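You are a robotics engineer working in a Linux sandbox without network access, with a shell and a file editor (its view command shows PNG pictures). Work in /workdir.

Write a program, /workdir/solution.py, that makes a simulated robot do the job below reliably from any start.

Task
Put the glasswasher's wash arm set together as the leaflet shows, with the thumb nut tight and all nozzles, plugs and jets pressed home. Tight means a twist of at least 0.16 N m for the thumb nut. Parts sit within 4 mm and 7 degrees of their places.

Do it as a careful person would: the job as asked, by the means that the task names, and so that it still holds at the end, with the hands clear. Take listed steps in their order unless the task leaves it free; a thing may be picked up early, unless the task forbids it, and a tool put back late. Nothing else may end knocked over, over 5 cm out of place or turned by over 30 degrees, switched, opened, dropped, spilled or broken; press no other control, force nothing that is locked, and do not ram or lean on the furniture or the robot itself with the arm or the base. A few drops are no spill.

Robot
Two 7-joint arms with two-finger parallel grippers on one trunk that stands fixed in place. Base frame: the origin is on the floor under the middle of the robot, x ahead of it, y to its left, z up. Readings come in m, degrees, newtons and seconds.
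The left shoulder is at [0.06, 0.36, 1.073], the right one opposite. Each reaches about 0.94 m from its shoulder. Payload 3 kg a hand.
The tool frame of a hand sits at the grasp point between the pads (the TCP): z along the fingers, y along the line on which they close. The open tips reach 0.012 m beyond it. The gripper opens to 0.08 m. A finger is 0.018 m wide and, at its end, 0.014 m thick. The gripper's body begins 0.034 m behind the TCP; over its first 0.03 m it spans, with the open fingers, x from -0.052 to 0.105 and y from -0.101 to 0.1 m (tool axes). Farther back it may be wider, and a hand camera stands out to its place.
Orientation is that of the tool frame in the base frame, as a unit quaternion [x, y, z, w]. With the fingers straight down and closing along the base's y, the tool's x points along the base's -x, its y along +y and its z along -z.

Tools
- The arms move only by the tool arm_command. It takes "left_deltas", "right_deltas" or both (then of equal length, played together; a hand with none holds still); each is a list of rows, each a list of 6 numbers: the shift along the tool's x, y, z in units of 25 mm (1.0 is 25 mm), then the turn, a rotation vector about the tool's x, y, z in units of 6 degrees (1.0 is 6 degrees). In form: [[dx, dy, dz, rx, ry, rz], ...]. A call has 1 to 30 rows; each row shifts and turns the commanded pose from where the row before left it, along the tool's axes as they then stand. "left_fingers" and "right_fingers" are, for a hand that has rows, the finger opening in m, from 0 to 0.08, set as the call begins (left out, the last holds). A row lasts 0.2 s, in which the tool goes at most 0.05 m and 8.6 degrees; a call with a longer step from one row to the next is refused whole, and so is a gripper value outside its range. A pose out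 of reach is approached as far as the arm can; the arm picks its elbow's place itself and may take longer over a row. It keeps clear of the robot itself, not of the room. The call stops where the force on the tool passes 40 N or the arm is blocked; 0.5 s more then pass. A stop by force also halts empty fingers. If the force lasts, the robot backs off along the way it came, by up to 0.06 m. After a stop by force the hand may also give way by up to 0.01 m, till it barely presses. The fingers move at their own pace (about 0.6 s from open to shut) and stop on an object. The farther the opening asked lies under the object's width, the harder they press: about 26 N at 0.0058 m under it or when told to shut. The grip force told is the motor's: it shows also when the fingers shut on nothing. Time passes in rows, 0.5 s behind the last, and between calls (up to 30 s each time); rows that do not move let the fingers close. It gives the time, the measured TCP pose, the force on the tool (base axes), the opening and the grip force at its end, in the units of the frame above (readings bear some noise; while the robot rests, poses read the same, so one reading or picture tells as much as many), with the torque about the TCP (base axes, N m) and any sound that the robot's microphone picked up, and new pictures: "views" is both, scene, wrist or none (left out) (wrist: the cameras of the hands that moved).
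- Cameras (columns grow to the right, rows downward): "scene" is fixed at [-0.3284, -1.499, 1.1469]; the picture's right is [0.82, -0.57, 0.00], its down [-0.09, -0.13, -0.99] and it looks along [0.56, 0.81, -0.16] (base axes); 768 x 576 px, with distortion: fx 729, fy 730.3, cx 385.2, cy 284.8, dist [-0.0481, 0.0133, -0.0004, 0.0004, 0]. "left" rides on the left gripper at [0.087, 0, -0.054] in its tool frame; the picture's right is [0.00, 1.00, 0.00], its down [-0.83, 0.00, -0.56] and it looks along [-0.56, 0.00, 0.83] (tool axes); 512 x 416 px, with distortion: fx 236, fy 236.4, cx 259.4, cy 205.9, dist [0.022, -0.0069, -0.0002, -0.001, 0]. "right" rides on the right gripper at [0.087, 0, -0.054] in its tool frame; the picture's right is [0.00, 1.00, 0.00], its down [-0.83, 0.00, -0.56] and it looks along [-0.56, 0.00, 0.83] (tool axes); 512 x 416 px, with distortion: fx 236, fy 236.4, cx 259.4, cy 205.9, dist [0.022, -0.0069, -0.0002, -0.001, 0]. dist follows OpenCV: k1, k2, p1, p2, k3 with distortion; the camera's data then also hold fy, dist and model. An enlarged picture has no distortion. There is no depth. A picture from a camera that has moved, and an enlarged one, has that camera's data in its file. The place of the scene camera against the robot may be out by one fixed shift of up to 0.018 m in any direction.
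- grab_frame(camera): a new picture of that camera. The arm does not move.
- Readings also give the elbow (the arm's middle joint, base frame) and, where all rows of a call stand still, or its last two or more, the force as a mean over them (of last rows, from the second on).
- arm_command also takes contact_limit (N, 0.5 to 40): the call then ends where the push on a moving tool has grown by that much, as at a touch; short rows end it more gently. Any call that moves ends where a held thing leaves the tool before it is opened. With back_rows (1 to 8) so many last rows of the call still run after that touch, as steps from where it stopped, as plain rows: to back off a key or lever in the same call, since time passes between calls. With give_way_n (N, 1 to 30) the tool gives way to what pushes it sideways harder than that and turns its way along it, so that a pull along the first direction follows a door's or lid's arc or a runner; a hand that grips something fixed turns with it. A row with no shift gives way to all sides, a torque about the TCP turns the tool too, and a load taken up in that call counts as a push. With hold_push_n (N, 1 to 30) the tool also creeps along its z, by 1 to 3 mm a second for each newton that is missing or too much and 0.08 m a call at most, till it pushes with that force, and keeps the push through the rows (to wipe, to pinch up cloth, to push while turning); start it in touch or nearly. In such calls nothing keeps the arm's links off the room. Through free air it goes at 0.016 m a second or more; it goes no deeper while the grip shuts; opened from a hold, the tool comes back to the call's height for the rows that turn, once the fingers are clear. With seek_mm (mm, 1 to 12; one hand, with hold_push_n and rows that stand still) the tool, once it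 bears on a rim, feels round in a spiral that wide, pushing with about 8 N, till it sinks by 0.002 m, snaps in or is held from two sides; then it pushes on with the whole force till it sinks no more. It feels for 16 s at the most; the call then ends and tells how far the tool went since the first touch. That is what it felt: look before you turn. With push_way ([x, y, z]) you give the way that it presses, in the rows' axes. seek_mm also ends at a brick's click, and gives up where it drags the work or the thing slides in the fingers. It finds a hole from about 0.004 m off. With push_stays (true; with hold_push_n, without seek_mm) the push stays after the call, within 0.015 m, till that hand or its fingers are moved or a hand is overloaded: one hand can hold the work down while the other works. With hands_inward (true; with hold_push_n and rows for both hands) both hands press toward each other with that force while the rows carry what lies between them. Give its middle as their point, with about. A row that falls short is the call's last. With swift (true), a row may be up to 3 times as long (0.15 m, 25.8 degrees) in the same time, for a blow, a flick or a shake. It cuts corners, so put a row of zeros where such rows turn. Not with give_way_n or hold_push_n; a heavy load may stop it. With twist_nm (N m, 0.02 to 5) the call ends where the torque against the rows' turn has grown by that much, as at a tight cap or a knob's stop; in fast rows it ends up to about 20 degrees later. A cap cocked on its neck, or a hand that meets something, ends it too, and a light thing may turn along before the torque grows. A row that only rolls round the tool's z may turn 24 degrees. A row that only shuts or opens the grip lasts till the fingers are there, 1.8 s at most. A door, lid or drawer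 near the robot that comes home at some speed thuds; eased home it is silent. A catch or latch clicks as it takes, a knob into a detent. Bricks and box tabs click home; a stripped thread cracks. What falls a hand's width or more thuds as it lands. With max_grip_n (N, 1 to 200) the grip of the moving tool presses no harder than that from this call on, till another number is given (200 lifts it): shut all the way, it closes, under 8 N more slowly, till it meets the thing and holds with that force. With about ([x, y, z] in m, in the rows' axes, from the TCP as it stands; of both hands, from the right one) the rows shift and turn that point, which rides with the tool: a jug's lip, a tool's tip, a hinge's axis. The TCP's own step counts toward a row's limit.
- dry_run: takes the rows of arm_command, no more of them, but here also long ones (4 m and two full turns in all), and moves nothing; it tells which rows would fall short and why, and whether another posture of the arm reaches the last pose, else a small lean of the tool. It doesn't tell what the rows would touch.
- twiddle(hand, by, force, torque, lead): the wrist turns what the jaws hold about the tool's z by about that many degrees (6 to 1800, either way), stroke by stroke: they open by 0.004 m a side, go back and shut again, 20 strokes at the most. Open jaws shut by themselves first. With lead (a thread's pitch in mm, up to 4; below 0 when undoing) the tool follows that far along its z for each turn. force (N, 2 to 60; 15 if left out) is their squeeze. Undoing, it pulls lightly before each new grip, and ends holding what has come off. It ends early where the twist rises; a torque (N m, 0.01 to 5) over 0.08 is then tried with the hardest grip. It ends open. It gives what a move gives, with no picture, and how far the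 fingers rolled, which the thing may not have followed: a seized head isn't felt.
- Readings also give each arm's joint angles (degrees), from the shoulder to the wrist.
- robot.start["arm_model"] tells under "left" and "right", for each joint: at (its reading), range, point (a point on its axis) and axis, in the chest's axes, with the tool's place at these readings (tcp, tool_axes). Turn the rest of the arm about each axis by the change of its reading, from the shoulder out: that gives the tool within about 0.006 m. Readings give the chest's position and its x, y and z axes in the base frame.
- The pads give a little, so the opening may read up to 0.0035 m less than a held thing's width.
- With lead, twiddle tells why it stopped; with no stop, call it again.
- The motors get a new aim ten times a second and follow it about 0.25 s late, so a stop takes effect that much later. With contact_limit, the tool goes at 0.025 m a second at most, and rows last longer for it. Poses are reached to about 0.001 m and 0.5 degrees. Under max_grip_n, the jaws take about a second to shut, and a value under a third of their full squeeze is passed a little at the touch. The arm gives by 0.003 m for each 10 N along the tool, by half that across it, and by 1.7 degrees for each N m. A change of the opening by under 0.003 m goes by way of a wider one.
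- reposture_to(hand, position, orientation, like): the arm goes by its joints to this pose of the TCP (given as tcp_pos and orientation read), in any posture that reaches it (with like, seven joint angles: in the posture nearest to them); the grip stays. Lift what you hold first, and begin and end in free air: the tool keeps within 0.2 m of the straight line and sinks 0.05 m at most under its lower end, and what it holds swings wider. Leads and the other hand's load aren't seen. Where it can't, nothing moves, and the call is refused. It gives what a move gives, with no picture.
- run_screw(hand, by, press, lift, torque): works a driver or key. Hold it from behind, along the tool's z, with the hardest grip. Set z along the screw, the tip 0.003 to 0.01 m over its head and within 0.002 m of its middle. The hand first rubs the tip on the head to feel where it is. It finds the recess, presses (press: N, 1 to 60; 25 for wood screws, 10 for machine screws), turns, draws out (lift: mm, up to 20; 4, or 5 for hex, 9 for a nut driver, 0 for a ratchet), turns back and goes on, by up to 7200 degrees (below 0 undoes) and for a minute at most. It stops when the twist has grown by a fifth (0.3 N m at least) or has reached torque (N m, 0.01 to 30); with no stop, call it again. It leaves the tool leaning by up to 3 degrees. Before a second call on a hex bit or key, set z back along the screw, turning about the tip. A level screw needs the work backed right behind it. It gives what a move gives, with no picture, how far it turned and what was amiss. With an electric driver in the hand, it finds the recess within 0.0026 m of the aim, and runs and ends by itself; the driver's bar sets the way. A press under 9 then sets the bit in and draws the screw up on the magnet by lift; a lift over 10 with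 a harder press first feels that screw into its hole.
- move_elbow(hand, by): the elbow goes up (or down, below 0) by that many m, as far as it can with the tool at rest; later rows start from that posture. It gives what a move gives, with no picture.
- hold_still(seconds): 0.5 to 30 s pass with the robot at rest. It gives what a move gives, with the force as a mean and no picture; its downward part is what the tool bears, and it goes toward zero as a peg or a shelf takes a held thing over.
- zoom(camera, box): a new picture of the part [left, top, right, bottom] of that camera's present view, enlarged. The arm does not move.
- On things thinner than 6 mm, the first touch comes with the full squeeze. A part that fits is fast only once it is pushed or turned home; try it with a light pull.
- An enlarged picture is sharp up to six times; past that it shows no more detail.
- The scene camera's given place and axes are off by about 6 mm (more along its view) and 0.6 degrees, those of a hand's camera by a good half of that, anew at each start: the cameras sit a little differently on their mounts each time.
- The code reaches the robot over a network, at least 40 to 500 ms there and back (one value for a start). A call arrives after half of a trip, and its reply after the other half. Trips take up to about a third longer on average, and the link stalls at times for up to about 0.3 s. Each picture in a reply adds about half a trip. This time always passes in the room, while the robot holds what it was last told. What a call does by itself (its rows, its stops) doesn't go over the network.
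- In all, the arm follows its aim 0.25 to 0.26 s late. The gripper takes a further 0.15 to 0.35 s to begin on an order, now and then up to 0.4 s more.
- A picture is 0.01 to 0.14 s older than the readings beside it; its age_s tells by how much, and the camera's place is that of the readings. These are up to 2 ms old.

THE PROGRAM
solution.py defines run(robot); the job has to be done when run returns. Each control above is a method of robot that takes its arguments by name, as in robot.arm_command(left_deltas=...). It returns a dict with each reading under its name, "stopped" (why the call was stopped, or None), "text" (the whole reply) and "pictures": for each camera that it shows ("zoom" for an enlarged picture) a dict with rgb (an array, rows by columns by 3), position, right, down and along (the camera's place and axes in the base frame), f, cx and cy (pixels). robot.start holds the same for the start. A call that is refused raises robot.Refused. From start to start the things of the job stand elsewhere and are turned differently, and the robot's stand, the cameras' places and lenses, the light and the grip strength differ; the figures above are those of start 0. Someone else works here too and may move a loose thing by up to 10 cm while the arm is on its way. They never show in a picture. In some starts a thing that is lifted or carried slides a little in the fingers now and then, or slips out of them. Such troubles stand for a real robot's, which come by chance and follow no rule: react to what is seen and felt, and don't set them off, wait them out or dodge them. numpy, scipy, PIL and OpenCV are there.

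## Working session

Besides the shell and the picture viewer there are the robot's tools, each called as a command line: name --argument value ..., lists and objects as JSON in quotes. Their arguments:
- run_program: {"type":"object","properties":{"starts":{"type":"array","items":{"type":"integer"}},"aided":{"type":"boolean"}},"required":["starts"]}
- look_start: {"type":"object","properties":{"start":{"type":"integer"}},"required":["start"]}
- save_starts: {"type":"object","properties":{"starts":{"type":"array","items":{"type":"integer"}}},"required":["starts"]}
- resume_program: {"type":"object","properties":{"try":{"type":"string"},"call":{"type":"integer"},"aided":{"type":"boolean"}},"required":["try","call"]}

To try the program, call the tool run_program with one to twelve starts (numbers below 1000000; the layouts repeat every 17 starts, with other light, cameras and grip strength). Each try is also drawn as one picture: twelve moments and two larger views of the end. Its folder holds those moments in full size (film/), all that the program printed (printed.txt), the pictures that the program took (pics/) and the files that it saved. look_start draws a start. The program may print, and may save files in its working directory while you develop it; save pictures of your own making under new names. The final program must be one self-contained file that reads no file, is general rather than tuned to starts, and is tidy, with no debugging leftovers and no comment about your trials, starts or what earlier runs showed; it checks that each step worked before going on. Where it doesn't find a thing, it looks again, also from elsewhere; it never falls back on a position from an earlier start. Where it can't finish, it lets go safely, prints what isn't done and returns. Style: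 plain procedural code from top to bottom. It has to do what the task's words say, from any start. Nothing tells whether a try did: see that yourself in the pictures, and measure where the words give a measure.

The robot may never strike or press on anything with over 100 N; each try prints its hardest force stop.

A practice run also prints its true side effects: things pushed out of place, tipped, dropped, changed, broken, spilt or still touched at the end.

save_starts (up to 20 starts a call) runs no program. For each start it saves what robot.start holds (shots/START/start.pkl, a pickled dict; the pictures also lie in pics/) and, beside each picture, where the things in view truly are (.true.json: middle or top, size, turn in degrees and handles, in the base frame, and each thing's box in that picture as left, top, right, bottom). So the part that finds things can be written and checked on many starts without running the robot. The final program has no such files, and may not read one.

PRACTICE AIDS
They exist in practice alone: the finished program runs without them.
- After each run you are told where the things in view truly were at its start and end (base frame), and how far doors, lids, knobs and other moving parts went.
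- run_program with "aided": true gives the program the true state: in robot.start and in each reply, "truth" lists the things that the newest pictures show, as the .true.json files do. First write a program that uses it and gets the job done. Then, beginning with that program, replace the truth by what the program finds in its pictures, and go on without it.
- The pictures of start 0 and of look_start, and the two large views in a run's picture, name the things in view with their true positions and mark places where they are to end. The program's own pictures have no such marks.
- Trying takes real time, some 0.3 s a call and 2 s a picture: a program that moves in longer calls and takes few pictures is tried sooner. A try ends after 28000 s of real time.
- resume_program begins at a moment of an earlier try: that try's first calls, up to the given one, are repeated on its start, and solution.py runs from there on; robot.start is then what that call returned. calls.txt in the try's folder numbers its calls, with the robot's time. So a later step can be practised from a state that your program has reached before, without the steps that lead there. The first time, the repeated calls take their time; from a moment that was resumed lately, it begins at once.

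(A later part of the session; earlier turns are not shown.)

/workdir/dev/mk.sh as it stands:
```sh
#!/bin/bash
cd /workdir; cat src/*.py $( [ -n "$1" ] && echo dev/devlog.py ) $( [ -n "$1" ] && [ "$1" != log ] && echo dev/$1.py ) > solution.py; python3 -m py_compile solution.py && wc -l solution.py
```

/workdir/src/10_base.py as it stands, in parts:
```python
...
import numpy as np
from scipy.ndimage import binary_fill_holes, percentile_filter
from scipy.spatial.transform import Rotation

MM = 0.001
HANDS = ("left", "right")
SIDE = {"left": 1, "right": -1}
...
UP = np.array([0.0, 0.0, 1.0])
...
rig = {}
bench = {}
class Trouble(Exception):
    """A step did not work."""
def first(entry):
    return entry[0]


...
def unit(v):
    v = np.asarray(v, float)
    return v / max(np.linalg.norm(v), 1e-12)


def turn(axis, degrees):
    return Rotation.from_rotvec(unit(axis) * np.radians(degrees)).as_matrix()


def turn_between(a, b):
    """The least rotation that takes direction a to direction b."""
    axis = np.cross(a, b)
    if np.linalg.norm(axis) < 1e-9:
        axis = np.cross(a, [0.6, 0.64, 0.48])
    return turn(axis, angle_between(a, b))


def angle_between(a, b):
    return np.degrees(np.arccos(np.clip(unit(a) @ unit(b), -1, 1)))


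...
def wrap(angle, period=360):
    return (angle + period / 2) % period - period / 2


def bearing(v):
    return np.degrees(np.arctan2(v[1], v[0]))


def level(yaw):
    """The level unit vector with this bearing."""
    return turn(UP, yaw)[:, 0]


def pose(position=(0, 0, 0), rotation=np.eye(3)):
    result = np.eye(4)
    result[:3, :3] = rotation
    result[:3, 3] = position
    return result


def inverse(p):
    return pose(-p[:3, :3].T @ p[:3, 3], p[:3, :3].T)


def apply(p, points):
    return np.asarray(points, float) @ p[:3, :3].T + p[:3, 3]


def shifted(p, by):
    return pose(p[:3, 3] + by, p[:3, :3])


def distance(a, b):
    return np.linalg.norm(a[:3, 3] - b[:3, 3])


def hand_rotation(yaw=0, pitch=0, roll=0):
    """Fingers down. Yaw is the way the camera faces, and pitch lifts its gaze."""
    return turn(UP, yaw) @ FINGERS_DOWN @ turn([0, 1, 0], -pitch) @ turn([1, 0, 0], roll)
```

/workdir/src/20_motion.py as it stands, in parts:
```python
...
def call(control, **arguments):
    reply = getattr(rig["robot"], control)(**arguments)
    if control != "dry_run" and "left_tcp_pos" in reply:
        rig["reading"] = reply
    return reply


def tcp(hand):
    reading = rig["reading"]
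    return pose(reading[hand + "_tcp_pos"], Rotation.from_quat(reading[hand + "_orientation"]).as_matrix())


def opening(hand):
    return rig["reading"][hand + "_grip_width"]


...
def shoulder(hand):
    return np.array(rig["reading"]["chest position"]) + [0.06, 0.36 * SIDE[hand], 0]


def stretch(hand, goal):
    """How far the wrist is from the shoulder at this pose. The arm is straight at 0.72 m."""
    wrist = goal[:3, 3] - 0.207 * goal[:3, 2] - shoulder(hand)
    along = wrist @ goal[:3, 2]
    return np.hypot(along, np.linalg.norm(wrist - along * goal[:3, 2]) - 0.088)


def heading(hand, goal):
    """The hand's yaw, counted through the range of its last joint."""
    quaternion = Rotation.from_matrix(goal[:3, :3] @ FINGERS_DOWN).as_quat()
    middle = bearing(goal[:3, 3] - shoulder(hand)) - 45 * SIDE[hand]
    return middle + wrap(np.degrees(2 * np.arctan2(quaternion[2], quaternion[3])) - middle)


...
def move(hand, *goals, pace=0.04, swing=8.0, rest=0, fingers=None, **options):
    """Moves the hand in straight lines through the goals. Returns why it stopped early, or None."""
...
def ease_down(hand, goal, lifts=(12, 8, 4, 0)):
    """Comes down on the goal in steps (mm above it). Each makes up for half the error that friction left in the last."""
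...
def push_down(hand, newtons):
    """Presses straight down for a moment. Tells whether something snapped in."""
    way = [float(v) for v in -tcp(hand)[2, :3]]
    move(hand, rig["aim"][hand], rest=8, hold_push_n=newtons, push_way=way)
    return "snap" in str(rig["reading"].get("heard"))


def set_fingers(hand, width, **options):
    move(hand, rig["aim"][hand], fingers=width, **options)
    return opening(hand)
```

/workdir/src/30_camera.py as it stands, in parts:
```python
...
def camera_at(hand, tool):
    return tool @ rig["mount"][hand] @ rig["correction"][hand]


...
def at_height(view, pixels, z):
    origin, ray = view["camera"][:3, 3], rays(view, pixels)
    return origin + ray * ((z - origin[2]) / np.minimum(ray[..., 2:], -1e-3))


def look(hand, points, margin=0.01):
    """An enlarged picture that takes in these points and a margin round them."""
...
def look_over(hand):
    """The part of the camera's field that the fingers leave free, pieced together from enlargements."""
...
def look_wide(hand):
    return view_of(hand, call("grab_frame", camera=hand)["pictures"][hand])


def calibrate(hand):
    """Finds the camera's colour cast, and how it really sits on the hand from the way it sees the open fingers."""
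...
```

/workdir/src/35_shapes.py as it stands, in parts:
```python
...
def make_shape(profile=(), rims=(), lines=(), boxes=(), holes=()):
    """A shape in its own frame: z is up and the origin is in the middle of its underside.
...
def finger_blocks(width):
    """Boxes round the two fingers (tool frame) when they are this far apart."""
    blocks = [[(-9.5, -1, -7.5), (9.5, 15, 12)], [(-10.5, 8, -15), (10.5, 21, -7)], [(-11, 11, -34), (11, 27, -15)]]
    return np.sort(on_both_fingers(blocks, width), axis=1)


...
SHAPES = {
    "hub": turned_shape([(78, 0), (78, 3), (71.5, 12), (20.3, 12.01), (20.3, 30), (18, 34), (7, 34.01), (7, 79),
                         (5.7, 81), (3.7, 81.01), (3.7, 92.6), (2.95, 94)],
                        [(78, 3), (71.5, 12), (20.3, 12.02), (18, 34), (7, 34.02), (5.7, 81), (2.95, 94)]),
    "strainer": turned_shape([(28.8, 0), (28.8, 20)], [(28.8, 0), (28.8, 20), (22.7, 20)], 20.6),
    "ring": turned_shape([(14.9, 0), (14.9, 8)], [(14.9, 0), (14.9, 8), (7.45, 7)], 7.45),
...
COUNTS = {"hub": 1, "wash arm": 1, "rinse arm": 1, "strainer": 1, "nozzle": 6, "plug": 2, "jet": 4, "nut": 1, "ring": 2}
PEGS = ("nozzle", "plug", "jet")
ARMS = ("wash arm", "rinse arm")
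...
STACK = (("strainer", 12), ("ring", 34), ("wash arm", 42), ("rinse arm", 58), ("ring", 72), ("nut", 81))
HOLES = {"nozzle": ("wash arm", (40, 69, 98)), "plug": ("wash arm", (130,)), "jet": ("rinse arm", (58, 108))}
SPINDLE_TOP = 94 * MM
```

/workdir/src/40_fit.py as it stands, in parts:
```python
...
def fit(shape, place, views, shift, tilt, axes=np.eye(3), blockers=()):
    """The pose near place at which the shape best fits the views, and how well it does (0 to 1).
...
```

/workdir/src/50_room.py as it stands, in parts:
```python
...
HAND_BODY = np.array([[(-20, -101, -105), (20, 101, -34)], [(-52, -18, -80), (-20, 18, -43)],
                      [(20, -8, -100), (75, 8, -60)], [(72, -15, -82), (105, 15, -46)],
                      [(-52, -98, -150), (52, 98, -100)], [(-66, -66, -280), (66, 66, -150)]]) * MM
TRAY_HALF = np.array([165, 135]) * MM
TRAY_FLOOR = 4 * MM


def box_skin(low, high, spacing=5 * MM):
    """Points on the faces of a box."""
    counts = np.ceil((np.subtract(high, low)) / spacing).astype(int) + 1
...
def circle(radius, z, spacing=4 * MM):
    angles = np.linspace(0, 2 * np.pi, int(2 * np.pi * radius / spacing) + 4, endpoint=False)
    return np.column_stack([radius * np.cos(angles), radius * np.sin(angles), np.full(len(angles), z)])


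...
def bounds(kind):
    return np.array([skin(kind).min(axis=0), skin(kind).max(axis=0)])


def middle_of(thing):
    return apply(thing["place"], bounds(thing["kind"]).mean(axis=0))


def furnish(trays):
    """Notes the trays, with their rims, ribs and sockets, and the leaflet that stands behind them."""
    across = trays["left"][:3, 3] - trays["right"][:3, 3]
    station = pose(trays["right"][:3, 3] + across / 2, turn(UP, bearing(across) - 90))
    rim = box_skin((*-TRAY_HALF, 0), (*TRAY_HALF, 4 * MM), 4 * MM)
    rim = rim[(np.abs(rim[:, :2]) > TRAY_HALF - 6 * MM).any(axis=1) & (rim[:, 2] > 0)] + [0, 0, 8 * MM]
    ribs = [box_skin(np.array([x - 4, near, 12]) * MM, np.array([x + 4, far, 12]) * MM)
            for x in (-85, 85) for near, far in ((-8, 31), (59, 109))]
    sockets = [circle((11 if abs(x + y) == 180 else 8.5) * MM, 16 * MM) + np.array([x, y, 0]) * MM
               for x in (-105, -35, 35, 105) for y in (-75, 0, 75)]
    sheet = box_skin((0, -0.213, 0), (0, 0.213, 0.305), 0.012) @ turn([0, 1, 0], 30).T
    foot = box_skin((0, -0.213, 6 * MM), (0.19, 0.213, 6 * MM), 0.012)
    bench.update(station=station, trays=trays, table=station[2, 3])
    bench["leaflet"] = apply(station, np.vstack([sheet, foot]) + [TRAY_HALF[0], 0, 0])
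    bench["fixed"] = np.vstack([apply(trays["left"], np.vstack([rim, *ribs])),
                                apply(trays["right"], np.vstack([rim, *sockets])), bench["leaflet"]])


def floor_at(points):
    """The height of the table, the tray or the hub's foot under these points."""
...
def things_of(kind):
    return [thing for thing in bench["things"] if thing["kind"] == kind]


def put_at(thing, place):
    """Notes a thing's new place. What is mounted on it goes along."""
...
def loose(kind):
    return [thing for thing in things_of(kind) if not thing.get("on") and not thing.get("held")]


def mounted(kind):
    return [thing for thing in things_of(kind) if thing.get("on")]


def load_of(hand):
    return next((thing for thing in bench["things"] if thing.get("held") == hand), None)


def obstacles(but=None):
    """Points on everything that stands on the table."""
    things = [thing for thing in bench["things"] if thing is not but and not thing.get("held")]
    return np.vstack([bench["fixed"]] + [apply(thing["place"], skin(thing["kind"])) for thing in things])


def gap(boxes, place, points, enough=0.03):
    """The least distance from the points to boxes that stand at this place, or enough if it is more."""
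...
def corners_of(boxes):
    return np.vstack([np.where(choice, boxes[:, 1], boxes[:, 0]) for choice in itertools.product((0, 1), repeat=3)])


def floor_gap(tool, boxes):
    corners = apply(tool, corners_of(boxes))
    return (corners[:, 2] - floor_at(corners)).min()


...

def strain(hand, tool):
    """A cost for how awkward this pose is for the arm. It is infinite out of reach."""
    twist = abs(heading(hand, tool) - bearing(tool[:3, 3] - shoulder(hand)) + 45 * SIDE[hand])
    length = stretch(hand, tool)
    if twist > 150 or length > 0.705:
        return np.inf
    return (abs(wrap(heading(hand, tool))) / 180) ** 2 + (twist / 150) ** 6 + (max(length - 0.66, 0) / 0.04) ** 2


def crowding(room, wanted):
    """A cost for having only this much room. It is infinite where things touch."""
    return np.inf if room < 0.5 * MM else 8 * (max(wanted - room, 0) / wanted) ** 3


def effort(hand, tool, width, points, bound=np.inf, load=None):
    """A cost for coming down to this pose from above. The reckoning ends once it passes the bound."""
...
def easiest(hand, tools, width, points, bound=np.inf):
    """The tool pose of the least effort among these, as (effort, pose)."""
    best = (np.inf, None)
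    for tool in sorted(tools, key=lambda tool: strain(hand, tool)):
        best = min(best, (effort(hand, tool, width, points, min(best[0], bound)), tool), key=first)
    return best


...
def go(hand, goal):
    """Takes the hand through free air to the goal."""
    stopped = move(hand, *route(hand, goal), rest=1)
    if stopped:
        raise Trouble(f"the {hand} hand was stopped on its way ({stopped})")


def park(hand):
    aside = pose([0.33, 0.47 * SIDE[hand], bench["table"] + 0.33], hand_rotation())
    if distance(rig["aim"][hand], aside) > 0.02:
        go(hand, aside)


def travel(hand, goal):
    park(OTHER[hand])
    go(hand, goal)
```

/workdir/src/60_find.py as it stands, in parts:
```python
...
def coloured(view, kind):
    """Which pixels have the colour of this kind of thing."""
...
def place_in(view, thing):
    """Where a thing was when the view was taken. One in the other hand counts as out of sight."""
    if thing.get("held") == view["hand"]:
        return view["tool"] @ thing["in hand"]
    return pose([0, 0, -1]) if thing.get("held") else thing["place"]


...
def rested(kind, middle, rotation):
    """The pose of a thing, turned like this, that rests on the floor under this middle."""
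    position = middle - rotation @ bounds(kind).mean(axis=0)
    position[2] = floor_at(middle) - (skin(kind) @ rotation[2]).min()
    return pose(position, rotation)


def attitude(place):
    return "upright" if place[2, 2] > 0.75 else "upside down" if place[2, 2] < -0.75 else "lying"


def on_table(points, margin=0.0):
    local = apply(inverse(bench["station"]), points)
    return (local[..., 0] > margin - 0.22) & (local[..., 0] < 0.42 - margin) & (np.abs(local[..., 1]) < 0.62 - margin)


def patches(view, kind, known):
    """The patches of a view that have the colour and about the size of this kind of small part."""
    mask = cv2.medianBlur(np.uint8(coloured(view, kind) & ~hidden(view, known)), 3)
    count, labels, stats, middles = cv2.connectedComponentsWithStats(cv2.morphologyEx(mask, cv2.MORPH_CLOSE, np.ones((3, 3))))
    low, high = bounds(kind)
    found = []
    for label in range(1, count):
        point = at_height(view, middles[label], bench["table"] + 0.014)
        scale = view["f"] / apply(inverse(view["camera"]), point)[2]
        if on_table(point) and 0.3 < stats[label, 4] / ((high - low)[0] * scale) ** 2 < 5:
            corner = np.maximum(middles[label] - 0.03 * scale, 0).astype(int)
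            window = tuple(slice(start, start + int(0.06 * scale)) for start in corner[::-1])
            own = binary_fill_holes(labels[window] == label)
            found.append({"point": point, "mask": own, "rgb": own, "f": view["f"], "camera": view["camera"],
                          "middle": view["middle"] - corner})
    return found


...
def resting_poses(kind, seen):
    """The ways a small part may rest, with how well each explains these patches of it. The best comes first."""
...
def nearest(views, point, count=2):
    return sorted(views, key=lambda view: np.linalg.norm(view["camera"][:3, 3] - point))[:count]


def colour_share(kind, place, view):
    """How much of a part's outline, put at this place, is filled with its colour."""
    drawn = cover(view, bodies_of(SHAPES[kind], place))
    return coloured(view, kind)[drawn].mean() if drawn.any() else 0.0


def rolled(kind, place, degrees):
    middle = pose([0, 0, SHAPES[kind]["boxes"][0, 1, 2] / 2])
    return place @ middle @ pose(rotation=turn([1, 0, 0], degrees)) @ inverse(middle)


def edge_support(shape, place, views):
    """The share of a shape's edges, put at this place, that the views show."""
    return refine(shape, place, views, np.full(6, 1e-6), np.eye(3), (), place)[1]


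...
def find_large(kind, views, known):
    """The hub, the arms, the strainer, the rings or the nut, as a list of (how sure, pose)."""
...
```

```bash
cd /workdir && cat > src/65_survey.py <<'E'
# ---------------------------------------------------------------- looking round the bench

def tray_in(view):
    """The pose of the green tray on this hand's side, going by its outline and its known size."""
    green = cv2.morphologyEx(np.uint8(coloured(view, "tray")), cv2.MORPH_OPEN, np.ones((3, 3)))
    span = int(view["f"] / 22)
    count, labels, stats, middles = cv2.connectedComponentsWithStats(
        cv2.morphologyEx(green, cv2.MORPH_CLOSE, np.ones((span, span))))
    eye, guess = view["camera"][:3, 3], shoulder(view["hand"])[2] - 0.32
    ours = [label for label in range(1, count) if stats[label, 4] > (0.2 * view["f"]) ** 2
            and at_height(view, middles[label], guess)[1] * SIDE[view["hand"]] > 0.05]
    if not ours:
        raise Trouble(f"the {view['hand']} tray is not in sight")
    points = at_height(view, np.argwhere(labels == max(ours, key=lambda label: stats[label, 4]))[:, ::-1], guess)
    middle, size, angle = cv2.minAreaRect(np.float32(points[:, :2] / MM))
    scale = 2 * TRAY_HALF.sum() / (sum(size) * MM)
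    return pose(eye + (np.array([*middle, guess / MM]) * MM - eye) * scale - TRAY_RIM * UP, turn(UP, wrap(angle, 90)))


def look_down_on(hand, point):
    """Takes the hand's camera high above this point of the table."""
    rotation = hand_rotation(0, -10)
    eye = point + [-0.09, 0, 0.48]
    go(hand, pose(eye - rotation @ rig["mount"][hand][:3, 3], rotation))


def views_from_above(shift):
    """Each hand looks down on its tray, and then on the middle of the bench."""
    views = []
    for hand in HANDS:
        look_down_on(hand, bench["trays"][hand][:3, 3] + shift)
    for hand in HANDS:
        views.append(look_over(hand))
        look_down_on(hand, bench["station"][:3, 3] + shift + [-0.02, 0.05 * SIDE[hand], 0])
        views.append(look_over(hand))
        look_down_on(hand, bench["trays"][hand][:3, 3] + shift)
    return views


def others_near(thing, view):
    """The shapes and places of the things that may hide part of this one."""
    places = [(other, place_in(view, other)) for other in bench["things"] if other is not thing]
    return [(SHAPES[other["kind"]], place) for other, place in places if distance(place, thing["place"]) < 0.16]


def follow_arm(arm, views, spin, tilt=0.0):
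    """Finds how far a mounted arm has turned on the spindle, and how it leans. Returns its pose and the support."""
    return fit(SHAPES[arm["kind"]], arm["place"], views, (0.4, 0.4, 0.5), (tilt / 2, tilt, spin),
               arm["place"][:3, :3], others_near(arm, views[-1]))


def note_spin(arm, place):
    """Notes the turn of the two arms, which the saddle keeps together."""
    wash = mounted("wash arm")[0]
    put_at(wash, wash["place"] @ pose(rotation=turn(UP, wrap(bearing(place[:3, 0]) - bearing(arm["place"][:3, 0])))))


def recognise(views):
    """Notes where the hub, what is on it and all loose parts are now."""
    bench["things"] = [thing for thing in bench["things"] if thing.get("held") or thing.get("on") or thing["kind"] == "hub"]
    for hub in things_of("hub"):
        sure, place = max(find_large("hub", views, [thing for thing in bench["things"] if thing.get("held")]), key=first)
        if sure > 0.4 and distance(place, hub["place"]) > 5 * MM:
            put_at(hub, place)
            hub["measured"] = False
    for wash in mounted("wash arm"):
        starts = [wash["place"] @ pose(rotation=turn(UP, spin)) for spin in (0, 45, -45, 90)]
        fits = [fit(SHAPES["wash arm"], start, nearest(views, start[:3, 3]), (2, 2, 1), (0, 0, 24)) for start in starts]
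        note_spin(wash, max(fits, key=lambda entry: entry[1])[0])
    for kind, count in COUNTS.items():
        for find in (find_small,) if kind in PEGS else (find_large, find_small) if kind == "nut" else (find_large,):
            missing = count - len(things_of(kind))
            found = sorted(find(kind, views, bench["things"]), key=first, reverse=True) if missing else []
            bench["things"] += [{"kind": kind, "place": place} for sure, place in found[:missing] if sure > 0.5]


def missing_parts():
    return [kind for kind, count in COUNTS.items() if len(things_of(kind)) < count]


def survey():
    """Looks the bench over, from up to three sets of places until every part is accounted for."""
    for hand in HANDS:
        check_hold(hand, strict=False)
    for _ in range(3):
        bench["surveys"] += 1
        views = views_from_above(0.05 * level(137 * bench["surveys"]) * (bench["surveys"] > 1))
        if bench["surveys"] == 1:
            furnish({view["hand"]: fit(TRAY, tray_in(view), [view], (6, 6, 8), (0, 0, 1))[0] for view in views[::2]})
        recognise(views)
        if not missing_parts():
            return


def free_spots(near):
    """Spots on the table and the trays, as (cost, point). The roomiest ones near this point come first."""
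    xs, ys = np.meshgrid(np.arange(-0.15, 0.3, 0.025), np.arange(-0.55, 0.56, 0.025))
    spots = apply(bench["station"], np.column_stack([xs.ravel(), ys.ravel(), np.zeros(xs.size)]))
    spots[:, 2] = floor_at(spots)
    rooms = KDTree(obstacles()[:, :2]).query(spots[:, :2])[0]
    costs = 4 * np.clip(1 - rooms / 0.07, 0, 1) ** 2 + 2 * np.linalg.norm(spots - near, axis=1)
    for hub in things_of("hub"):
        costs += 30 * np.clip(0.21 - np.linalg.norm(spots - hub["place"][:3, 3], axis=1), 0, 1)
    return sorted(zip(costs[rooms > 0.03], spots[rooms > 0.03]), key=first)


def feel_table():
    """Takes the table's height from a light touch of the fingertips."""
    hand, points = "left", obstacles()
    spots = free_spots(bench["trays"][hand][:3, 3] * [0.8, 1, 1])[:12]
    tools = [pose(spot + 12 * MM * UP, hand_rotation(yaw)) for _, spot in spots for yaw in (0, -45)]
    tool = min(tools, key=lambda tool: effort(hand, tool, 0.01, points))
    set_fingers(hand, 0.01)
    travel(hand, shifted(tool, 10 * MM * UP))
    if not move(hand, shifted(tool, -10 * MM * UP), pace=1 * MM, contact_limit=3):
        raise Trouble("the fingers did not feel the table")
    error = (tcp(hand) - tool)[2, 3] * UP
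    move(hand, shifted(tool, 0.05 * UP))
    furnish({side: shifted(tray, error) for side, tray in bench["trays"].items()})
    for thing in bench["things"]:
        thing["place"] = shifted(thing["place"], error)


def measure_hub():
    """Finds the hub's axis closely, from two opposite sides, so that the camera's errors cancel."""
    if not things_of("hub"):
        raise Trouble("the hub is not to be seen")
    hub = things_of("hub")[0]
    middle = hub["place"][:3, 3]
    hand = min(HANDS, key=lambda hand: np.linalg.norm(shoulder(hand) - middle) + bool(load_of(hand)))
    views = []
    for side in (-1, 1):
        yaw = bearing(middle - shoulder(hand)) - 20 * SIDE[hand] + 85 * side
        travel(hand, pose(middle + 0.17 * UP, hand_rotation(yaw)))
        views.append(look(hand, apply(hub["place"], [*circle(0.075, 0.012), SPINDLE_TOP * UP]), 6 * MM))
    start = pose([*middle[:2], bench["table"]])
    place, support = fit(SHAPES["hub"], start, views, (6, 6, 0), 0, blockers=others_near(hub, views[0]))
    if support < 0.45:
        raise Trouble("the hub is not where it was")
    put_at(hub, place)
    hub["measured"] = True


def get_ready():
    """Calibrates the cameras, and finds the trays, the parts and the height of the table."""
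    bench.update(things=[], surveys=0)
    trays = {}
    for hand in HANDS:
        for ahead, across in ((0.36, 0.27), (0.42, 0.36), (0.3, 0.2)):
            outlook = pose([ahead, across * SIDE[hand], shoulder(hand)[2] + 0.09], hand_rotation())
            move(hand, shifted(tcp(hand), max(outlook[2, 3] - tcp(hand)[2, 3], 0) * UP), outlook, rest=2, fingers=0.08)
            if calibrate(hand):
                trays[hand] = tray_in(look_wide(hand))
                break
        else:
            raise Trouble(f"the {hand} camera does not see its fingers")
    furnish(trays)
    survey()
    feel_table()


E
cat > src/70_plan.py <<'E'
# ---------------------------------------------------------------- choosing how to take and to fit a part

# How high (mm) the fingertips stay above the underside of a part that stands upright.
TIPS = {"strainer": 12, "ring": 1.8, "wash arm": 4, "rinse arm": 3, "nut": 15, "nozzle": 13, "plug": 13, "jet": 12}
YAWS = range(0, 360, 15)
FLIP = pose(rotation=turn([1, 0, 0], 180))
NUT_START_TURN = 225


def width_of(kind):
    return 2 * bounds(kind)[1, 1]


def stem_of(kind):
    return SHAPES[kind]["profile"][2, 1]


def roll_of(place):
    """How far an arm is rolled about its length."""
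    return np.degrees(np.arctan2(place[2, 1], place[2, 2]))


def pinch(over, rotation, tips):
    """The tool pose with the middle of the pads over this point and the lowest corner of the fingertips at this height."""
    middle = tips + 9 * MM * (abs(rotation[2, 0]) + abs(rotation[2, 2]))
    return pose(np.array([over[0], over[1], middle]) - 3 * MM * rotation[:, 2], rotation)


def grasps(thing):
    """Ways to grip a thing as it rests, as (cost, whether it can be fitted so, tool poses that hold it alike)."""
    kind, place = thing["kind"], thing["place"]
    tips, height = TIPS[kind] * MM, bounds(kind)[1, 2]
    if kind in ARMS and abs(roll_of(place)) < 20:
        return [(abs(pitch) / 15 + 30 * (aside - 0.03) + 100 * rise, True,
                 [place @ pinch(aside * level(yaw), hand_rotation(yaw, pitch), tips + rise)])
                for yaw in (0, 180) for pitch in (0, -12, 10) for aside in (0.03, 0.042) for rise in (0, 3 * MM)]
    if kind in ARMS:
        middle, along = middle_of(thing), bearing(place[:3, 0])
        rise = 2 * MM if abs(roll_of(place)) > 60 else -5 * MM
        return [(10 * abs(aside), False, [pinch(middle + aside * place[:3, 0], hand_rotation(along + yaw), middle[2] + rise)])
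                for yaw in (0, 180) for aside in (0, -0.03, 0.03)]
    if attitude(place) == "lying":
        ways = []
        for yaw, pitch, direct in ((0, -45, True), (180, 27, True), (0, 0, False), (180, 0, False), (0, -20, False),
                                   (180, -20, False)):
            rotation = hand_rotation(bearing(place[:3, 2]) + yaw, pitch)
            over = apply(place, UP * (stem_of(kind) + (11 if direct else 7) * MM))
            ways.append((0.5 * (pitch > 0), direct and kind in PEGS, [pinch(over, rotation, floor_at(over) + 1.2 * MM)]))
        return ways
    if attitude(place) == "upside down" and kind not in ("ring", "strainer"):
        crown = place @ pose(height * UP) @ FLIP
        return [(100 * rise, False, [crown @ pinch(0 * UP, hand_rotation(yaw, pitch), rise) for yaw in YAWS])
                for pitch in (-45, 28) for rise in (2 * MM, 5 * MM)]
    return [((pitch / 22) ** 2 + 0.1 * (pitch < 0), kind != "nut" or pitch == 0,
             [place @ pinch(0 * UP, hand_rotation(yaw, pitch), tips) for yaw in YAWS])
            for pitch in (0, 12, -12, 24, -24, -36)]


def open_seats(kind, any_hole):
    """Where the next part of this kind may go, as (cost, what it goes on, pose). Inner holes are filled first."""
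    if kind in PEGS:
        arm = mounted(HOLES[kind][0])[0]
        top = SHAPES[arm["kind"]]["boxes"][0, 1, 2]
        seats = [arm["place"] @ pose([side * x * MM, 0, top - stem_of(kind)]) for x in HOLES[kind][1] for side in (-1, 1)]
        seats = [seat for seat in seats if all(distance(seat, peg["place"]) > 0.01 for peg in mounted(kind))]
        inmost = distance(seats[0], arm["place"]) + 0.01
        return [(0, arm, seat) for seat in seats if any_hole or distance(seat, arm["place"]) < inmost]
    hub = things_of("hub")[0]
    height = [z for name, z in STACK if name == kind][len(mounted(kind))]
    seat = shifted(hub["place"], height * MM * UP)
    if kind == "wash arm":
        return [(spread_cost(seat, yaw), hub, pose(seat[:3, 3], turn(UP, yaw))) for yaw in range(0, 180, 15)]
    if kind == "rinse arm":
        wash = mounted("wash arm")[0]
        return [(0, wash, pose(seat[:3, 3], wash["place"][:3, :3] @ turn(UP, 90)))]
    return [(0, hub, seat)]


def spread_cost(seat, yaw):
    """A cost for having the wash arm at this bearing: its ends should be alike in reach and not hang over loose parts."""
    place = pose(seat[:3, 3], turn(UP, yaw))
    reach = abs(level(yaw) @ unit((seat[:3, 3] - shoulder("right")) * [1, 1, 0]))
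    covered = 0
    for thing in bench["things"]:
        if thing["kind"] in (*PEGS, "ring", "nut") and not thing.get("on"):
            x, y = np.abs(apply(inverse(place), thing["place"][:3, 3])[:2])
            covered += min(np.hypot(max(x - 0.146, 0), y), np.hypot(x, max(y - 0.122, 0))) < 0.055
    return 4 * reach ** 2 + 0.4 * covered + crowding(gap(bounds("wash arm")[None], place, bench["leaflet"]), 0.02)


def release_lift(thing, seat):
    """How far above its seat a part must be let go, lest the spindle meet the palm."""
    if thing["kind"] not in ("strainer", "ring"):
        return 0.0
    tool = seat @ inverse(thing["in hand"])
    return max(bench["table"] + SPINDLE_TOP - 0.030 - tool[2, 3], 0)


def view_cost(hand, tool, seat, arm, points):
    """A cost for the view of a hole: it is best along the arm, and nothing should stand in the way."""
    hole, eye = seat[:3, 3] + 0.011 * UP, camera_at(hand, shifted(tool, 0.012 * UP))[:3, 3]
    sight = np.array([[(-1 * MM, -1 * MM, 0.012), (1 * MM, 1 * MM, np.linalg.norm(eye - hole))]])
    above = points[points[:, 2] > hole[2]]
    blocked = gap(sight, pose(hole, turn_between(UP, eye - hole)), above) < 1 * MM
    return 1.5 * (tool[:3, 1] @ arm["place"][:3, 0]) ** 2 + 3 * blocked


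def best_seat(hand, thing, points, bound=np.inf):
    """The easiest seat for a part held like this, as (cost, what it goes on, the part's pose there)."""
    kind, grip = thing["kind"], inverse(thing["in hand"])
    lean = angle_between(thing["in hand"][:3, 2], -UP)
    options = []
    for cost, base, seat in open_seats(kind, lean > 40) if lean < (4 if kind == "nut" else 68 if kind in PEGS else 40) else ():
        for spin in (0, 180) if kind in ARMS else YAWS:
            place = seat @ pose(rotation=turn(UP, spin))
            lift = 0.013 if kind == "nut" else 3.5 * MM if lean > 40 else release_lift(thing, seat)
            tool = shifted(place @ grip, lift * UP)
            turned = strain(hand, tool @ pose(rotation=turn(UP, NUT_START_TURN))) / 4 if kind == "nut" else 0
            if kind == "nut" and not 85 < twist(hand, tool) < 135:
                continue
            options.append((cost + turned + strain(hand, tool), cost + turned, base, place, tool))
    best = (np.inf, None, None)
    for least, cost, base, place, tool in sorted(options, key=first):
        if least >= min(best[0], bound):
            break
        cost += effort(hand, tool, width_of(kind) + 6 * MM, points, min(best[0], bound) - cost)
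        if kind in PEGS and cost < best[0]:
            cost += view_cost(hand, tool, place, base, points)
        best = min(best, (cost, base, place), key=first)
    return best


def best_grasp(thing, direct):
    """The easiest grip of a loose thing, as (cost, hand, tool pose). A direct one also reckons with fitting it."""
    points = obstacles(but=thing)
    best = (np.inf, None, None)
    for (cost, fits, tools), hand in itertools.product(grasps(thing), HANDS):
        if cost < best[0] and (fits or not direct):
            more, tool = easiest(hand, tools, width_of(thing["kind"]) + 0.01, points, best[0] - cost)
            cost += more
            if direct and cost < best[0]:
                cost += best_seat(hand, dict(thing, **{"in hand": inverse(tool) @ thing["place"]}), points, best[0] - cost)[0]
            best = min(best, (cost, hand, tool), key=first)
    return best


def best_spin(planner):
    """The planner's best result, and by how many degrees the mounted arms should be turned first to get it."""
    best, best_cost, chosen = planner(), np.inf, 0
    best_cost = best[0]
    for wash in mounted("wash arm"):
        home = wash["place"]
        for spin in (25, -25, 50, -50, 80, -80):
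            bother = 3 + abs(spin) / 80
            put_at(wash, home @ pose(rotation=turn(UP, spin)))
            if best_cost > bother + 2 and gap(bounds("wash arm")[None], wash["place"], bench["leaflet"]) > 8 * MM:
                plan = planner()
                if plan[0] + bother < best_cost:
                    best, best_cost, chosen = plan, plan[0] + bother, spin
        put_at(wash, home)
    return best, chosen


def laying_lean(thing):
    """The hand's pitch and roll for putting its load down, and the way that the load will then rest (tool frame)."""
    axes = thing["in hand"][:3, :3]
    if thing["kind"] in ARMS:
        roll = np.degrees(np.arctan2(-axes[1, 2], -axes[2, 2]))
        pitch = np.degrees(np.arctan2(axes[2, 0], axes[0, 0]))
        return -wrap(pitch, 180), np.clip(roll, *((-42, 42) if abs(roll) > 60 else (-14, 14))), axes[:, 2]
    upright = np.degrees(np.arctan2(-axes[0, 2], -axes[2, 2]))
    pitch = upright if abs(upright) < 40 else upright - 90 * np.sign(upright)
    return np.clip(pitch, -47, 30), 0, hand_rotation(0, pitch)[2]


def best_resting_place(hand, thing):
    """Where to put a part down so that it can be taken up again to be fitted, as (tool pose, the part's pose)."""
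    kind, points = thing["kind"], obstacles()
    width = opening(hand) + 0.012
    pitch, roll, upward = laying_lean(thing)
    best = (np.inf, None, None)
    for spot_cost, spot in free_spots(tcp(hand)[:3, 3])[:150]:
        if spot_cost + 1.5 > best[0]:
            break
        for yaw in range(0, 360, 30):
            rotation = hand_rotation(yaw, pitch, roll)
            held = rotation @ thing["in hand"][:3, :3]
            tool = rested(kind, spot, held) @ inverse(thing["in hand"])
            lowest = min(floor_gap(tool, HAND_BODY) - 2 * MM, floor_gap(tool, finger_blocks(width)[[0, 3]] * MM) - 0.5 * MM)
            tool = shifted(tool, max(-lowest, 0) * UP)
            cost = spot_cost + effort(hand, tool, width, points, best[0] - spot_cost, thing)
            place = rested(kind, spot, turn_between(rotation @ upward, UP) @ held)
            if cost < best[0] and on_table(apply(place, corners_of(bounds(kind)[None])), 0.03).all():
                cost += min((more + easiest(other, tools, width, points, best[0] - cost)[0] for other in HANDS
                             for more, fits, tools in grasps({"kind": kind, "place": place}) if fits), default=0)
                best = min(best, (cost, tool, place), key=first)
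    if best[1] is None:
        raise Trouble(f"there is no room to put the {kind} down")
    return best[1:]


E
cat > src/80_handle.py <<'E'
# ---------------------------------------------------------------- taking parts up and putting them down

def outline_points(kind, place):
    """The points of a part that a picture of it should take in. Of an arm, that is its middle."""
    return apply(place, corners_of(np.clip(bounds(kind), -0.055, 0.055)[None]))


def check_hold(hand, strict=True):
    """Forgets a load that is no longer between the fingers."""
    thing = load_of(hand)
    if thing and opening(hand) < 0.45 * min(width_of(thing["kind"]), 0.02):
        bench["things"] = [other for other in bench["things"] if other is not thing]
        if strict:
            raise Trouble(f"the {thing['kind']} has slipped out of the fingers")


def examine(thing, views):
    """Finds how a loose thing really rests, from close views. Tells whether that is much as expected."""
    kind, expected = thing["kind"], thing["place"]
    shape, view, blockers = SHAPES[kind], views[-1], others_near(thing, views[-1])
    if kind in ARMS:
        place, support = fit(shape, expected, views, (5, 5, 5), (8, 2.5, 2.5), expected[:3, :3], blockers)
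    else:
        starts = [(0.0, rested(kind, middle_of(thing), expected[:3, :3]))]
        if kind in PEGS or attitude(expected) != "upright":
            seen = patches(view, kind, [other for other in bench["things"] if other.get("on")])
            seen = [patch for patch in seen if np.linalg.norm(patch["point"] - middle_of(thing)) < 0.03]
            if not seen:
                raise Trouble(f"the {kind} is not where it was")
            poses = resting_poses(kind, [min(seen, key=lambda patch: np.linalg.norm(patch["point"] - middle_of(thing)))])
            starts = [entry for entry in poses if attitude(entry[1]) != "lying"]
            starts += [entry for entry in poses if attitude(entry[1]) == "lying"][:3]
        fits = []
        for agreement, start in starts:
            spread = (2, 2, 0) if len(starts) > 1 else (6, 6, 0)
            place, support = fit(shape, start, views, spread, (0, 0, 8 * (attitude(start) == "lying")), blockers=blockers)
            fits.append((support + agreement + 0.08 * (start[:3, 2] @ expected[:3, 2]), place, support))
        _, place, support = max(fits, key=first)
        leaning, better = fit(shape, place, views, (2, 2, 2), (11, 11, 0), blockers=blockers)
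        if better > support + 0.12:
            place, support = leaning, better
    if support < 0.4 or colour_share(kind, place, view) < 0.4:
        raise Trouble(f"the {kind} is not where it was")
    thing["place"] = place
    return distance(place, expected) < 8 * MM and angle_between(place[:3, 2], expected[:3, 2]) < 15


def inspect_side(thing):
    """Looks across an arm that lies on its side, to see which way its holes face."""
    kind, middle, points = thing["kind"], middle_of(thing), obstacles()
    views = []
    for side in (-90, 90):
        tools = [pose(middle + 0.09 * UP, hand_rotation(bearing(thing["place"][:3, 0]) + side + skew, pitch))
                 for pitch in (0, 15, -15) for skew in (0, -20, 20)]
        (cost, tool), hand = min(((easiest(hand, tools, 0.08, points), hand) for hand in HANDS), key=lambda entry: entry[0][0])
        if np.isfinite(cost):
            travel(hand, tool)
            views.append(look(hand, apply(thing["place"], [[-0.11, 0, 0], [0.11, 0, 0]])))
    if not views:
        raise Trouble(f"the {kind} is out of reach")
    flat = rolled(kind, thing["place"], -roll_of(thing["place"]))
    fits = []
    for roll in (90, -90, 35, -35):
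        start = rested(kind, middle, rolled(kind, flat, roll)[:3, :3])
        place, support = fit(SHAPES[kind], start, views, (7, 7, 3), (8, 2, 2), flat[:3, :3])
        holes = edge_support(dict(SHAPES[kind], lines=[]), place, views)
        fits.append((support + 0.5 * (holes - 0.4) * (holes > 0), place))
    thing["place"] = max(fits, key=first)[1]
    thing["inspected"] = True


def see_in_hand(hand, view, shift, tilt):
    """Fits the hand's load in a view (spreads along the tool's axes). Returns its pose in the hand and the support."""
    thing = load_of(hand)
    place, support = fit(SHAPES[thing["kind"]], view["tool"] @ thing["in hand"], [view], shift, tilt, view["tool"][:3, :3])
    return inverse(view["tool"]) @ place, support


def look_with_load(hand, points, margin=8 * MM):
    """A view of the hand's load and these points. Notes it if the load has slid in the fingers."""
    check_hold(hand)
    thing = load_of(hand)
    view = look(hand, np.vstack([outline_points(thing["kind"], tcp(hand) @ thing["in hand"]), points]), margin)
    in_hand, support = see_in_hand(hand, view, (0.4, 0.4, 0.4), (0.3, 0.7, 0.3))
    if support < thing["support"] - 0.1:
        slid, better = see_in_hand(hand, view, (6, 0.5, 8), (1, 20, 0.5))
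        if better > support + 0.1:
            in_hand, thing["support"] = slid, better
    thing["in hand"] = in_hand
    return view


def take(hand, thing, tool):
    """Looks at a thing from above the planned grip, and takes it up if it rests as expected."""
    kind = thing["kind"]
    grip, was = inverse(thing["place"]) @ tool, thing["place"]
    set_fingers(hand, min(max(width_of(kind), 0.026 * (kind in ARMS)) + 0.012, 0.08))
    travel(hand, shifted(tool, 0.055 * UP))
    views = [look(hand, outline_points(kind, thing["place"]), 0.018)]
    if not examine(thing, views):
        return
    options = [option for _, _, tools in grasps(thing) for option in tools]
    tool = min(options, key=lambda option: np.linalg.norm((option - shifted(tool, (thing["place"] - was)[:3, 3]))[:3] * [1, 1, 1, 20]))
    ease_down(hand, tool, (30, 24))
    move(hand, tool, pace=6 * MM, rest=1, contact_limit=5)
    if tcp(hand)[2, 3] > tool[2, 3] + 3.5 * MM:
        move(hand, tool, pace=2 * MM, rest=1, contact_limit=4)
    if tcp(hand)[2, 3] > tool[2, 3] + 3.5 * MM:
        move(hand, shifted(tool, 0.05 * UP))
        raise Trouble(f"the fingers met something on their way to the {kind}")
    if kind in ARMS:
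        examine(thing, views + [look(hand, outline_points(kind, thing["place"]))])
    set_fingers(hand, 0)
    move(hand, rig["aim"][hand], rest=1)
    thing.update({"held": hand, "in hand": inverse(tcp(hand)) @ thing["place"]})
    check_hold(hand)
    view = look(hand, outline_points(kind, thing["place"]), 6 * MM)
    thing["in hand"] = inverse(view["tool"]) @ thing["place"]
    thing["in hand"][1, 3] -= apply(thing["in hand"], bounds(kind).mean(axis=0))[1]
    spreads = ((0.7, 1, 0.7), (10, 0.7, 2.5)) if kind in ARMS else ((1.5, 0.8, 0.4), (3, 2, 3))
    thing["in hand"], thing["support"] = see_in_hand(hand, view, *spreads)
    move(hand, shifted(rig["aim"][hand], 0.035 * UP), pace=0.012)
    check_hold(hand)


def let_go(hand, lift=0.06):
    """Opens the fingers a little and lifts the hand."""
    thing = load_of(hand)
    move(hand, rig["aim"][hand], rest=1, fingers=opening(hand) + 0.011)
    if thing:
        thing["held"] = None
    move(hand, shifted(rig["aim"][hand], 0.012 * UP), shifted(rig["aim"][hand], lift * UP), pace=0.012, rest=1)


def put_down(hand):
    """Puts the hand's load on a free spot, turned as near as may be to the way it is wanted."""
    thing = load_of(hand)
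    tool, place = best_resting_place(hand, thing)
    travel(hand, shifted(tool, 0.04 * UP))
    check_hold(hand)
    move(hand, shifted(tool, 8 * MM * UP), pace=8 * MM, contact_limit=6)
    move(hand, shifted(tool, -1 * MM * UP), pace=1 * MM, rest=1, contact_limit=2.5)
    thing["place"] = place
    if thing["kind"] in ARMS:
        move(hand, rig["aim"][hand], rest=2, fingers=0.05)
    let_go(hand)


def spin_arms(degrees):
    """Turns the mounted arms on the spindle, with one of them loose between the open fingers."""
    wash = mounted("wash arm")[0]
    home = wash["place"]
    shares = np.linspace(0, 1, int(abs(degrees) / 5) + 2)
    best = (np.inf, None, None, None)
    for arm, hand, end, facing, pitch in itertools.product([wash, *mounted("rinse arm")], HANDS, (0, 180), (0, 180), (0, 15, -15)):
        radius, tips = (0.113, 0.005) if arm is wash else (0.083, 0.004)
        tool = arm["place"] @ pinch(radius * level(end), hand_rotation(facing, pitch), tips)
        tools = [home @ pose(rotation=turn(UP, share * degrees)) @ inverse(home) @ tool for share in shares]
        width = width_of(arm["kind"]) + 0.008
        cost = abs(pitch) / 15 + 100 * bool(load_of(hand)) + max(strain(hand, step) for step in tools)
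        cost += 100 * (abs(twist(hand, tools[0]) - twist(hand, tools[-1])) > 150)
        best = min(best, (cost + effort(hand, tool, width, obstacles(), best[0] - cost), hand, arm, tools), key=first)
    cost, hand, arm, tools = best
    if cost > 100:
        raise Trouble("the arms cannot be turned")
    set_fingers(hand, width_of(arm["kind"]) + 0.012)
    travel(hand, shifted(tools[0], 0.05 * UP))
    before = wash["place"]
    track_arm(hand, arm, tools[0][:3, 3])
    tools = [wash["place"] @ inverse(before) @ tool for tool in tools]
    stopped = move(hand, shifted(tools[0], 0.02 * UP), tools[0], pace=0.01, contact_limit=6)
    if not stopped:
        set_fingers(hand, width_of(arm["kind"]) + 0.003)
        stopped = move(hand, *tools[1:], rest=2)
        put_at(wash, wash["place"] @ pose(rotation=turn(UP, degrees)))
    let_go(hand)
    if stopped:
        raise Trouble("the fingers met something while turning the arms")
    track_arm(hand, arm, tools[-1][:3, 3])


def track_arm(hand, arm, point):
    """Looks at a mounted arm round this point, and notes how far it has turned."""
    view = look_with_load(hand, [point], 0.04) if load_of(hand) else look(hand, [point], 0.045)
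    place, support = follow_arm(arm, [view], 12, 2)
    if support < 0.45:
        raise Trouble(f"the {arm['kind']} is not where it was")
    note_spin(arm, place)
    return place


E
cat > src/85_mount.py <<'E'
# ---------------------------------------------------------------- fitting the parts

def tool_for(thing, place, lift=0.0):
    """The tool pose that holds the load this far above a place."""
    return shifted(place, lift * UP) @ inverse(thing["in hand"])


def held_place(hand):
    return tcp(hand) @ load_of(hand)["in hand"]


def seat_error(thing, view):
    """How far (up) a mounted part sits from its seat, or None if it is not to be seen there."""
    kind = thing["kind"]
    tilt = (2, 2, 6) if kind in ARMS else (2, 2, 0)
    place, support = fit(SHAPES[kind], shifted(thing["place"], 2 * MM * UP), [view], (0.5, 0.5, 5), tilt,
                         thing["place"][:3, :3], others_near(thing, view))
    return (place - thing["place"])[2, 3] if support > 0.35 else None


def over_spindle(hand, seat):
    """Brings the hand's load just above the spindle's tip. Returns its seat as the camera then sees it."""
    thing, hub = load_of(hand), things_of("hub")[0]
    clear = bench["table"] + SPINDLE_TOP - seat[2, 3]
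    bare = thing["kind"] in ("ring", "nut")
    travel(hand, tool_for(thing, seat, clear + 0.03))
    for leeway, lifts in ((6, (16, 12, 8, 4)), (1.5, (4,))):
        spindle = apply(hub["place"], [0.07 * UP, SPINDLE_TOP * UP] if bare else circle(0.05, 0.012))
        view = look_with_load(hand, spindle)
        place, support = fit(SHAPES["hub"], hub["place"], [view], (leeway, leeway, 0), 0, blockers=others_near(hub, view))
        if support < 0.35 or distance(place, hub["place"]) > 3 * MM:
            hub["measured"] = False
            raise Trouble("the hub is not where it was")
        if bare:
            seat = pose([*place[:2, 3], seat[2, 3]], seat[:3, :3])
        ease_down(hand, tool_for(thing, seat, clear), lifts)
    return seat


def slide_on(hand, base, seat):
    """Slides the strainer, a ring or an arm down the spindle."""
    thing = load_of(hand)
    kind = thing["kind"]
    aim = over_spindle(hand, seat)
    lift = release_lift(thing, seat)
    for limit in (5, 8, 8):
        move(hand, tool_for(thing, aim, lift - 1 * MM * (lift == 0)), pace=4 * MM, rest=1, contact_limit=limit)
        check_hold(hand)
        if held_place(hand)[2, 3] < seat[2, 3] + lift + 2.5 * MM:
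            break
    else:
        move(hand, tool_for(thing, aim, 0.07), pace=0.01)
        raise Trouble(f"the {kind} caught on the spindle")
    let_go(hand, 0.07)
    thing.update(on=base, place=seat)
    error = seat_error(thing, look(hand, outline_points(kind, seat)))
    if error is None or error > 3 * MM:
        print(f"The {kind} may not be seated.")


def start_nut(hand, base, seat):
    """Sets the thumb nut on the spindle and turns it until its thread has caught."""
    nut = load_of(hand)
    aim = over_spindle(hand, seat)
    tip = bench["table"] + SPINDLE_TOP
    move(hand, tool_for(nut, aim, 4 * MM), pace=1.5 * MM, rest=1, contact_limit=3)
    axis = [float(v) for v in nut["in hand"][:3, 3]]
    call("arm_command", **{hand + "_deltas": [[0, 0, 0, 0, 0, NUT_START_TURN / 90]] * 15}, hold_push_n=4, about=axis)
    rig["aim"][hand] = tcp(hand)
    check_hold(hand)
    if held_place(hand)[2, 3] > tip - 3 * MM:
        move(hand, shifted(tcp(hand), 0.03 * UP), pace=5 * MM, contact_limit=8)
        raise Trouble("the thumb nut did not find the spindle")
    nut.update(on=base, place=pose([*seat[:2, 3], held_place(hand)[2, 3]]), seat=seat)
    let_go(hand, 0.03)


def tighten_nut():
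    """Runs the thumb nut down until it is tight."""
    nut, hub = mounted("nut")[0], things_of("hub")[0]
    axis = hub["place"][:3, 3]
    hand = min(HANDS, key=lambda hand: np.linalg.norm(shoulder(hand) - axis))
    tool = pinch(axis, hand_rotation(bearing(axis - shoulder(hand)) - 45 * SIDE[hand]), nut["place"][2, 3] + 7 * MM)
    set_fingers(hand, 0.048)
    travel(hand, shifted(tool, 0.04 * UP))
    ease_down(hand, tool, (30, 20, 10, 0))
    for _ in range(6):
        stopped = call("twiddle", hand=hand, by=1500, force=20, torque=0.25, lead=1.25)["stopped"]
        if stopped:
            break
    rig["aim"][hand] = tcp(hand)
    let_go(hand, 0.07)
    put_at(nut, pose(axis + STACK[-1][1] * MM * UP))
    error = seat_error(nut, look(hand, outline_points("nut", nut["place"])))
    if "twist" not in str(stopped) or error is None or error > 3 * MM:
        raise Trouble("the thumb nut is not tight")
    hub["measured"] = False


def peg_over_hole(hand, arm, hole, spin, tilt):
    """Looks at the held peg and the hole. Returns the arm's pose, and the peg's foot and the camera in the hole's frame."""
    peg = load_of(hand)
    view = look_with_load(hand, [apply(arm["place"], hole)], 0.022)
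    place, support = follow_arm(arm, [view], spin, tilt)
    if support < 0.4:
        raise Trouble(f"the {arm['kind']} is not where it was")
    note_spin(arm, place)
    foot, eye = apply(inverse(place), [(view["tool"] @ peg["in hand"])[:3, 3], view["camera"][:3, 3]]) - hole
    return place, foot, eye


def insert(hand, arm, seat):
    """Sets a peg into its hole and presses it home."""
    peg = load_of(hand)
    kind, stem = peg["kind"], stem_of(peg["kind"])
    on_arm = inverse(arm["place"]) @ seat
    hole = on_arm[:3, 3] + stem * UP
    sideways = angle_between(peg["in hand"][:3, 2], -UP) > 40
    travel(hand, tool_for(peg, seat, stem + 0.035))
    place = track_arm(hand, arm, apply(arm["place"], hole))
    correction = np.zeros(3)
    for _ in range(6):
        ease_down(hand, tool_for(peg, place @ on_arm @ pose(correction), stem), (16, 12, 8, 4))
        place, _, _ = peg_over_hole(hand, arm, hole, 2, 1.5)
        aim = place @ on_arm @ pose(correction)
        ease_down(hand, tool_for(peg, aim, stem), (2.5,))
        move(hand, tool_for(peg, aim, -8 * MM), pace=1.5 * MM, contact_limit=3)
        _, foot, eye = peg_over_hole(hand, arm, hole, 3, 4)
        entered = foot[2] < -3.5 * MM
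        miss = foot + (eye - foot) * np.clip(-foot[2] / (eye - foot)[2], -0.04, 0.04) * (not entered)
        if entered and sideways:
            break
        if (entered or np.linalg.norm(miss[:2]) < 0.8 * MM) and any(push_down(hand, newtons) for newtons in (12, 17)):
            peg["snapped"] = True
            move(hand, tool_for(peg, aim, -1 * MM), pace=3 * MM, contact_limit=6)
            break
        move(hand, tool_for(peg, aim, stem + 0.008), pace=5 * MM)
        correction -= np.clip(miss, -2 * MM, 2 * MM) @ on_arm[:3, :3] * [1, 1, 0]
    else:
        raise Trouble(f"the {kind} did not go into its hole")
    let_go(hand, 0.05)
    peg.update(on=arm, place=arm["place"] @ on_arm)


def press_home(peg):
    """Presses a peg that stands in its hole home with the tips of the shut fingers."""
    def planner():
        crown, points = apply(peg["place"], (bounds(peg["kind"])[1, 2] + 3.5 * MM) * UP), obstacles(but=peg)
        tools = [pinch(crown, hand_rotation(yaw), crown[2]) for yaw in YAWS]
        return min(((*easiest(hand, tools, 0.0, points), hand) for hand in HANDS), key=first)

    (cost, tool, hand), spin = best_spin(planner)
    if spin:
        spin_arms(spin)
        cost, tool, hand = planner()
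    if not np.isfinite(cost):
        raise Trouble(f"a {peg['kind']} is out of reach")
    set_fingers(hand, 0.0)
    travel(hand, shifted(tool, 0.045 * UP))
    before = peg["place"]
    track_arm(hand, peg["on"], peg["place"][:3, 3])
    tool = peg["place"] @ inverse(before) @ tool
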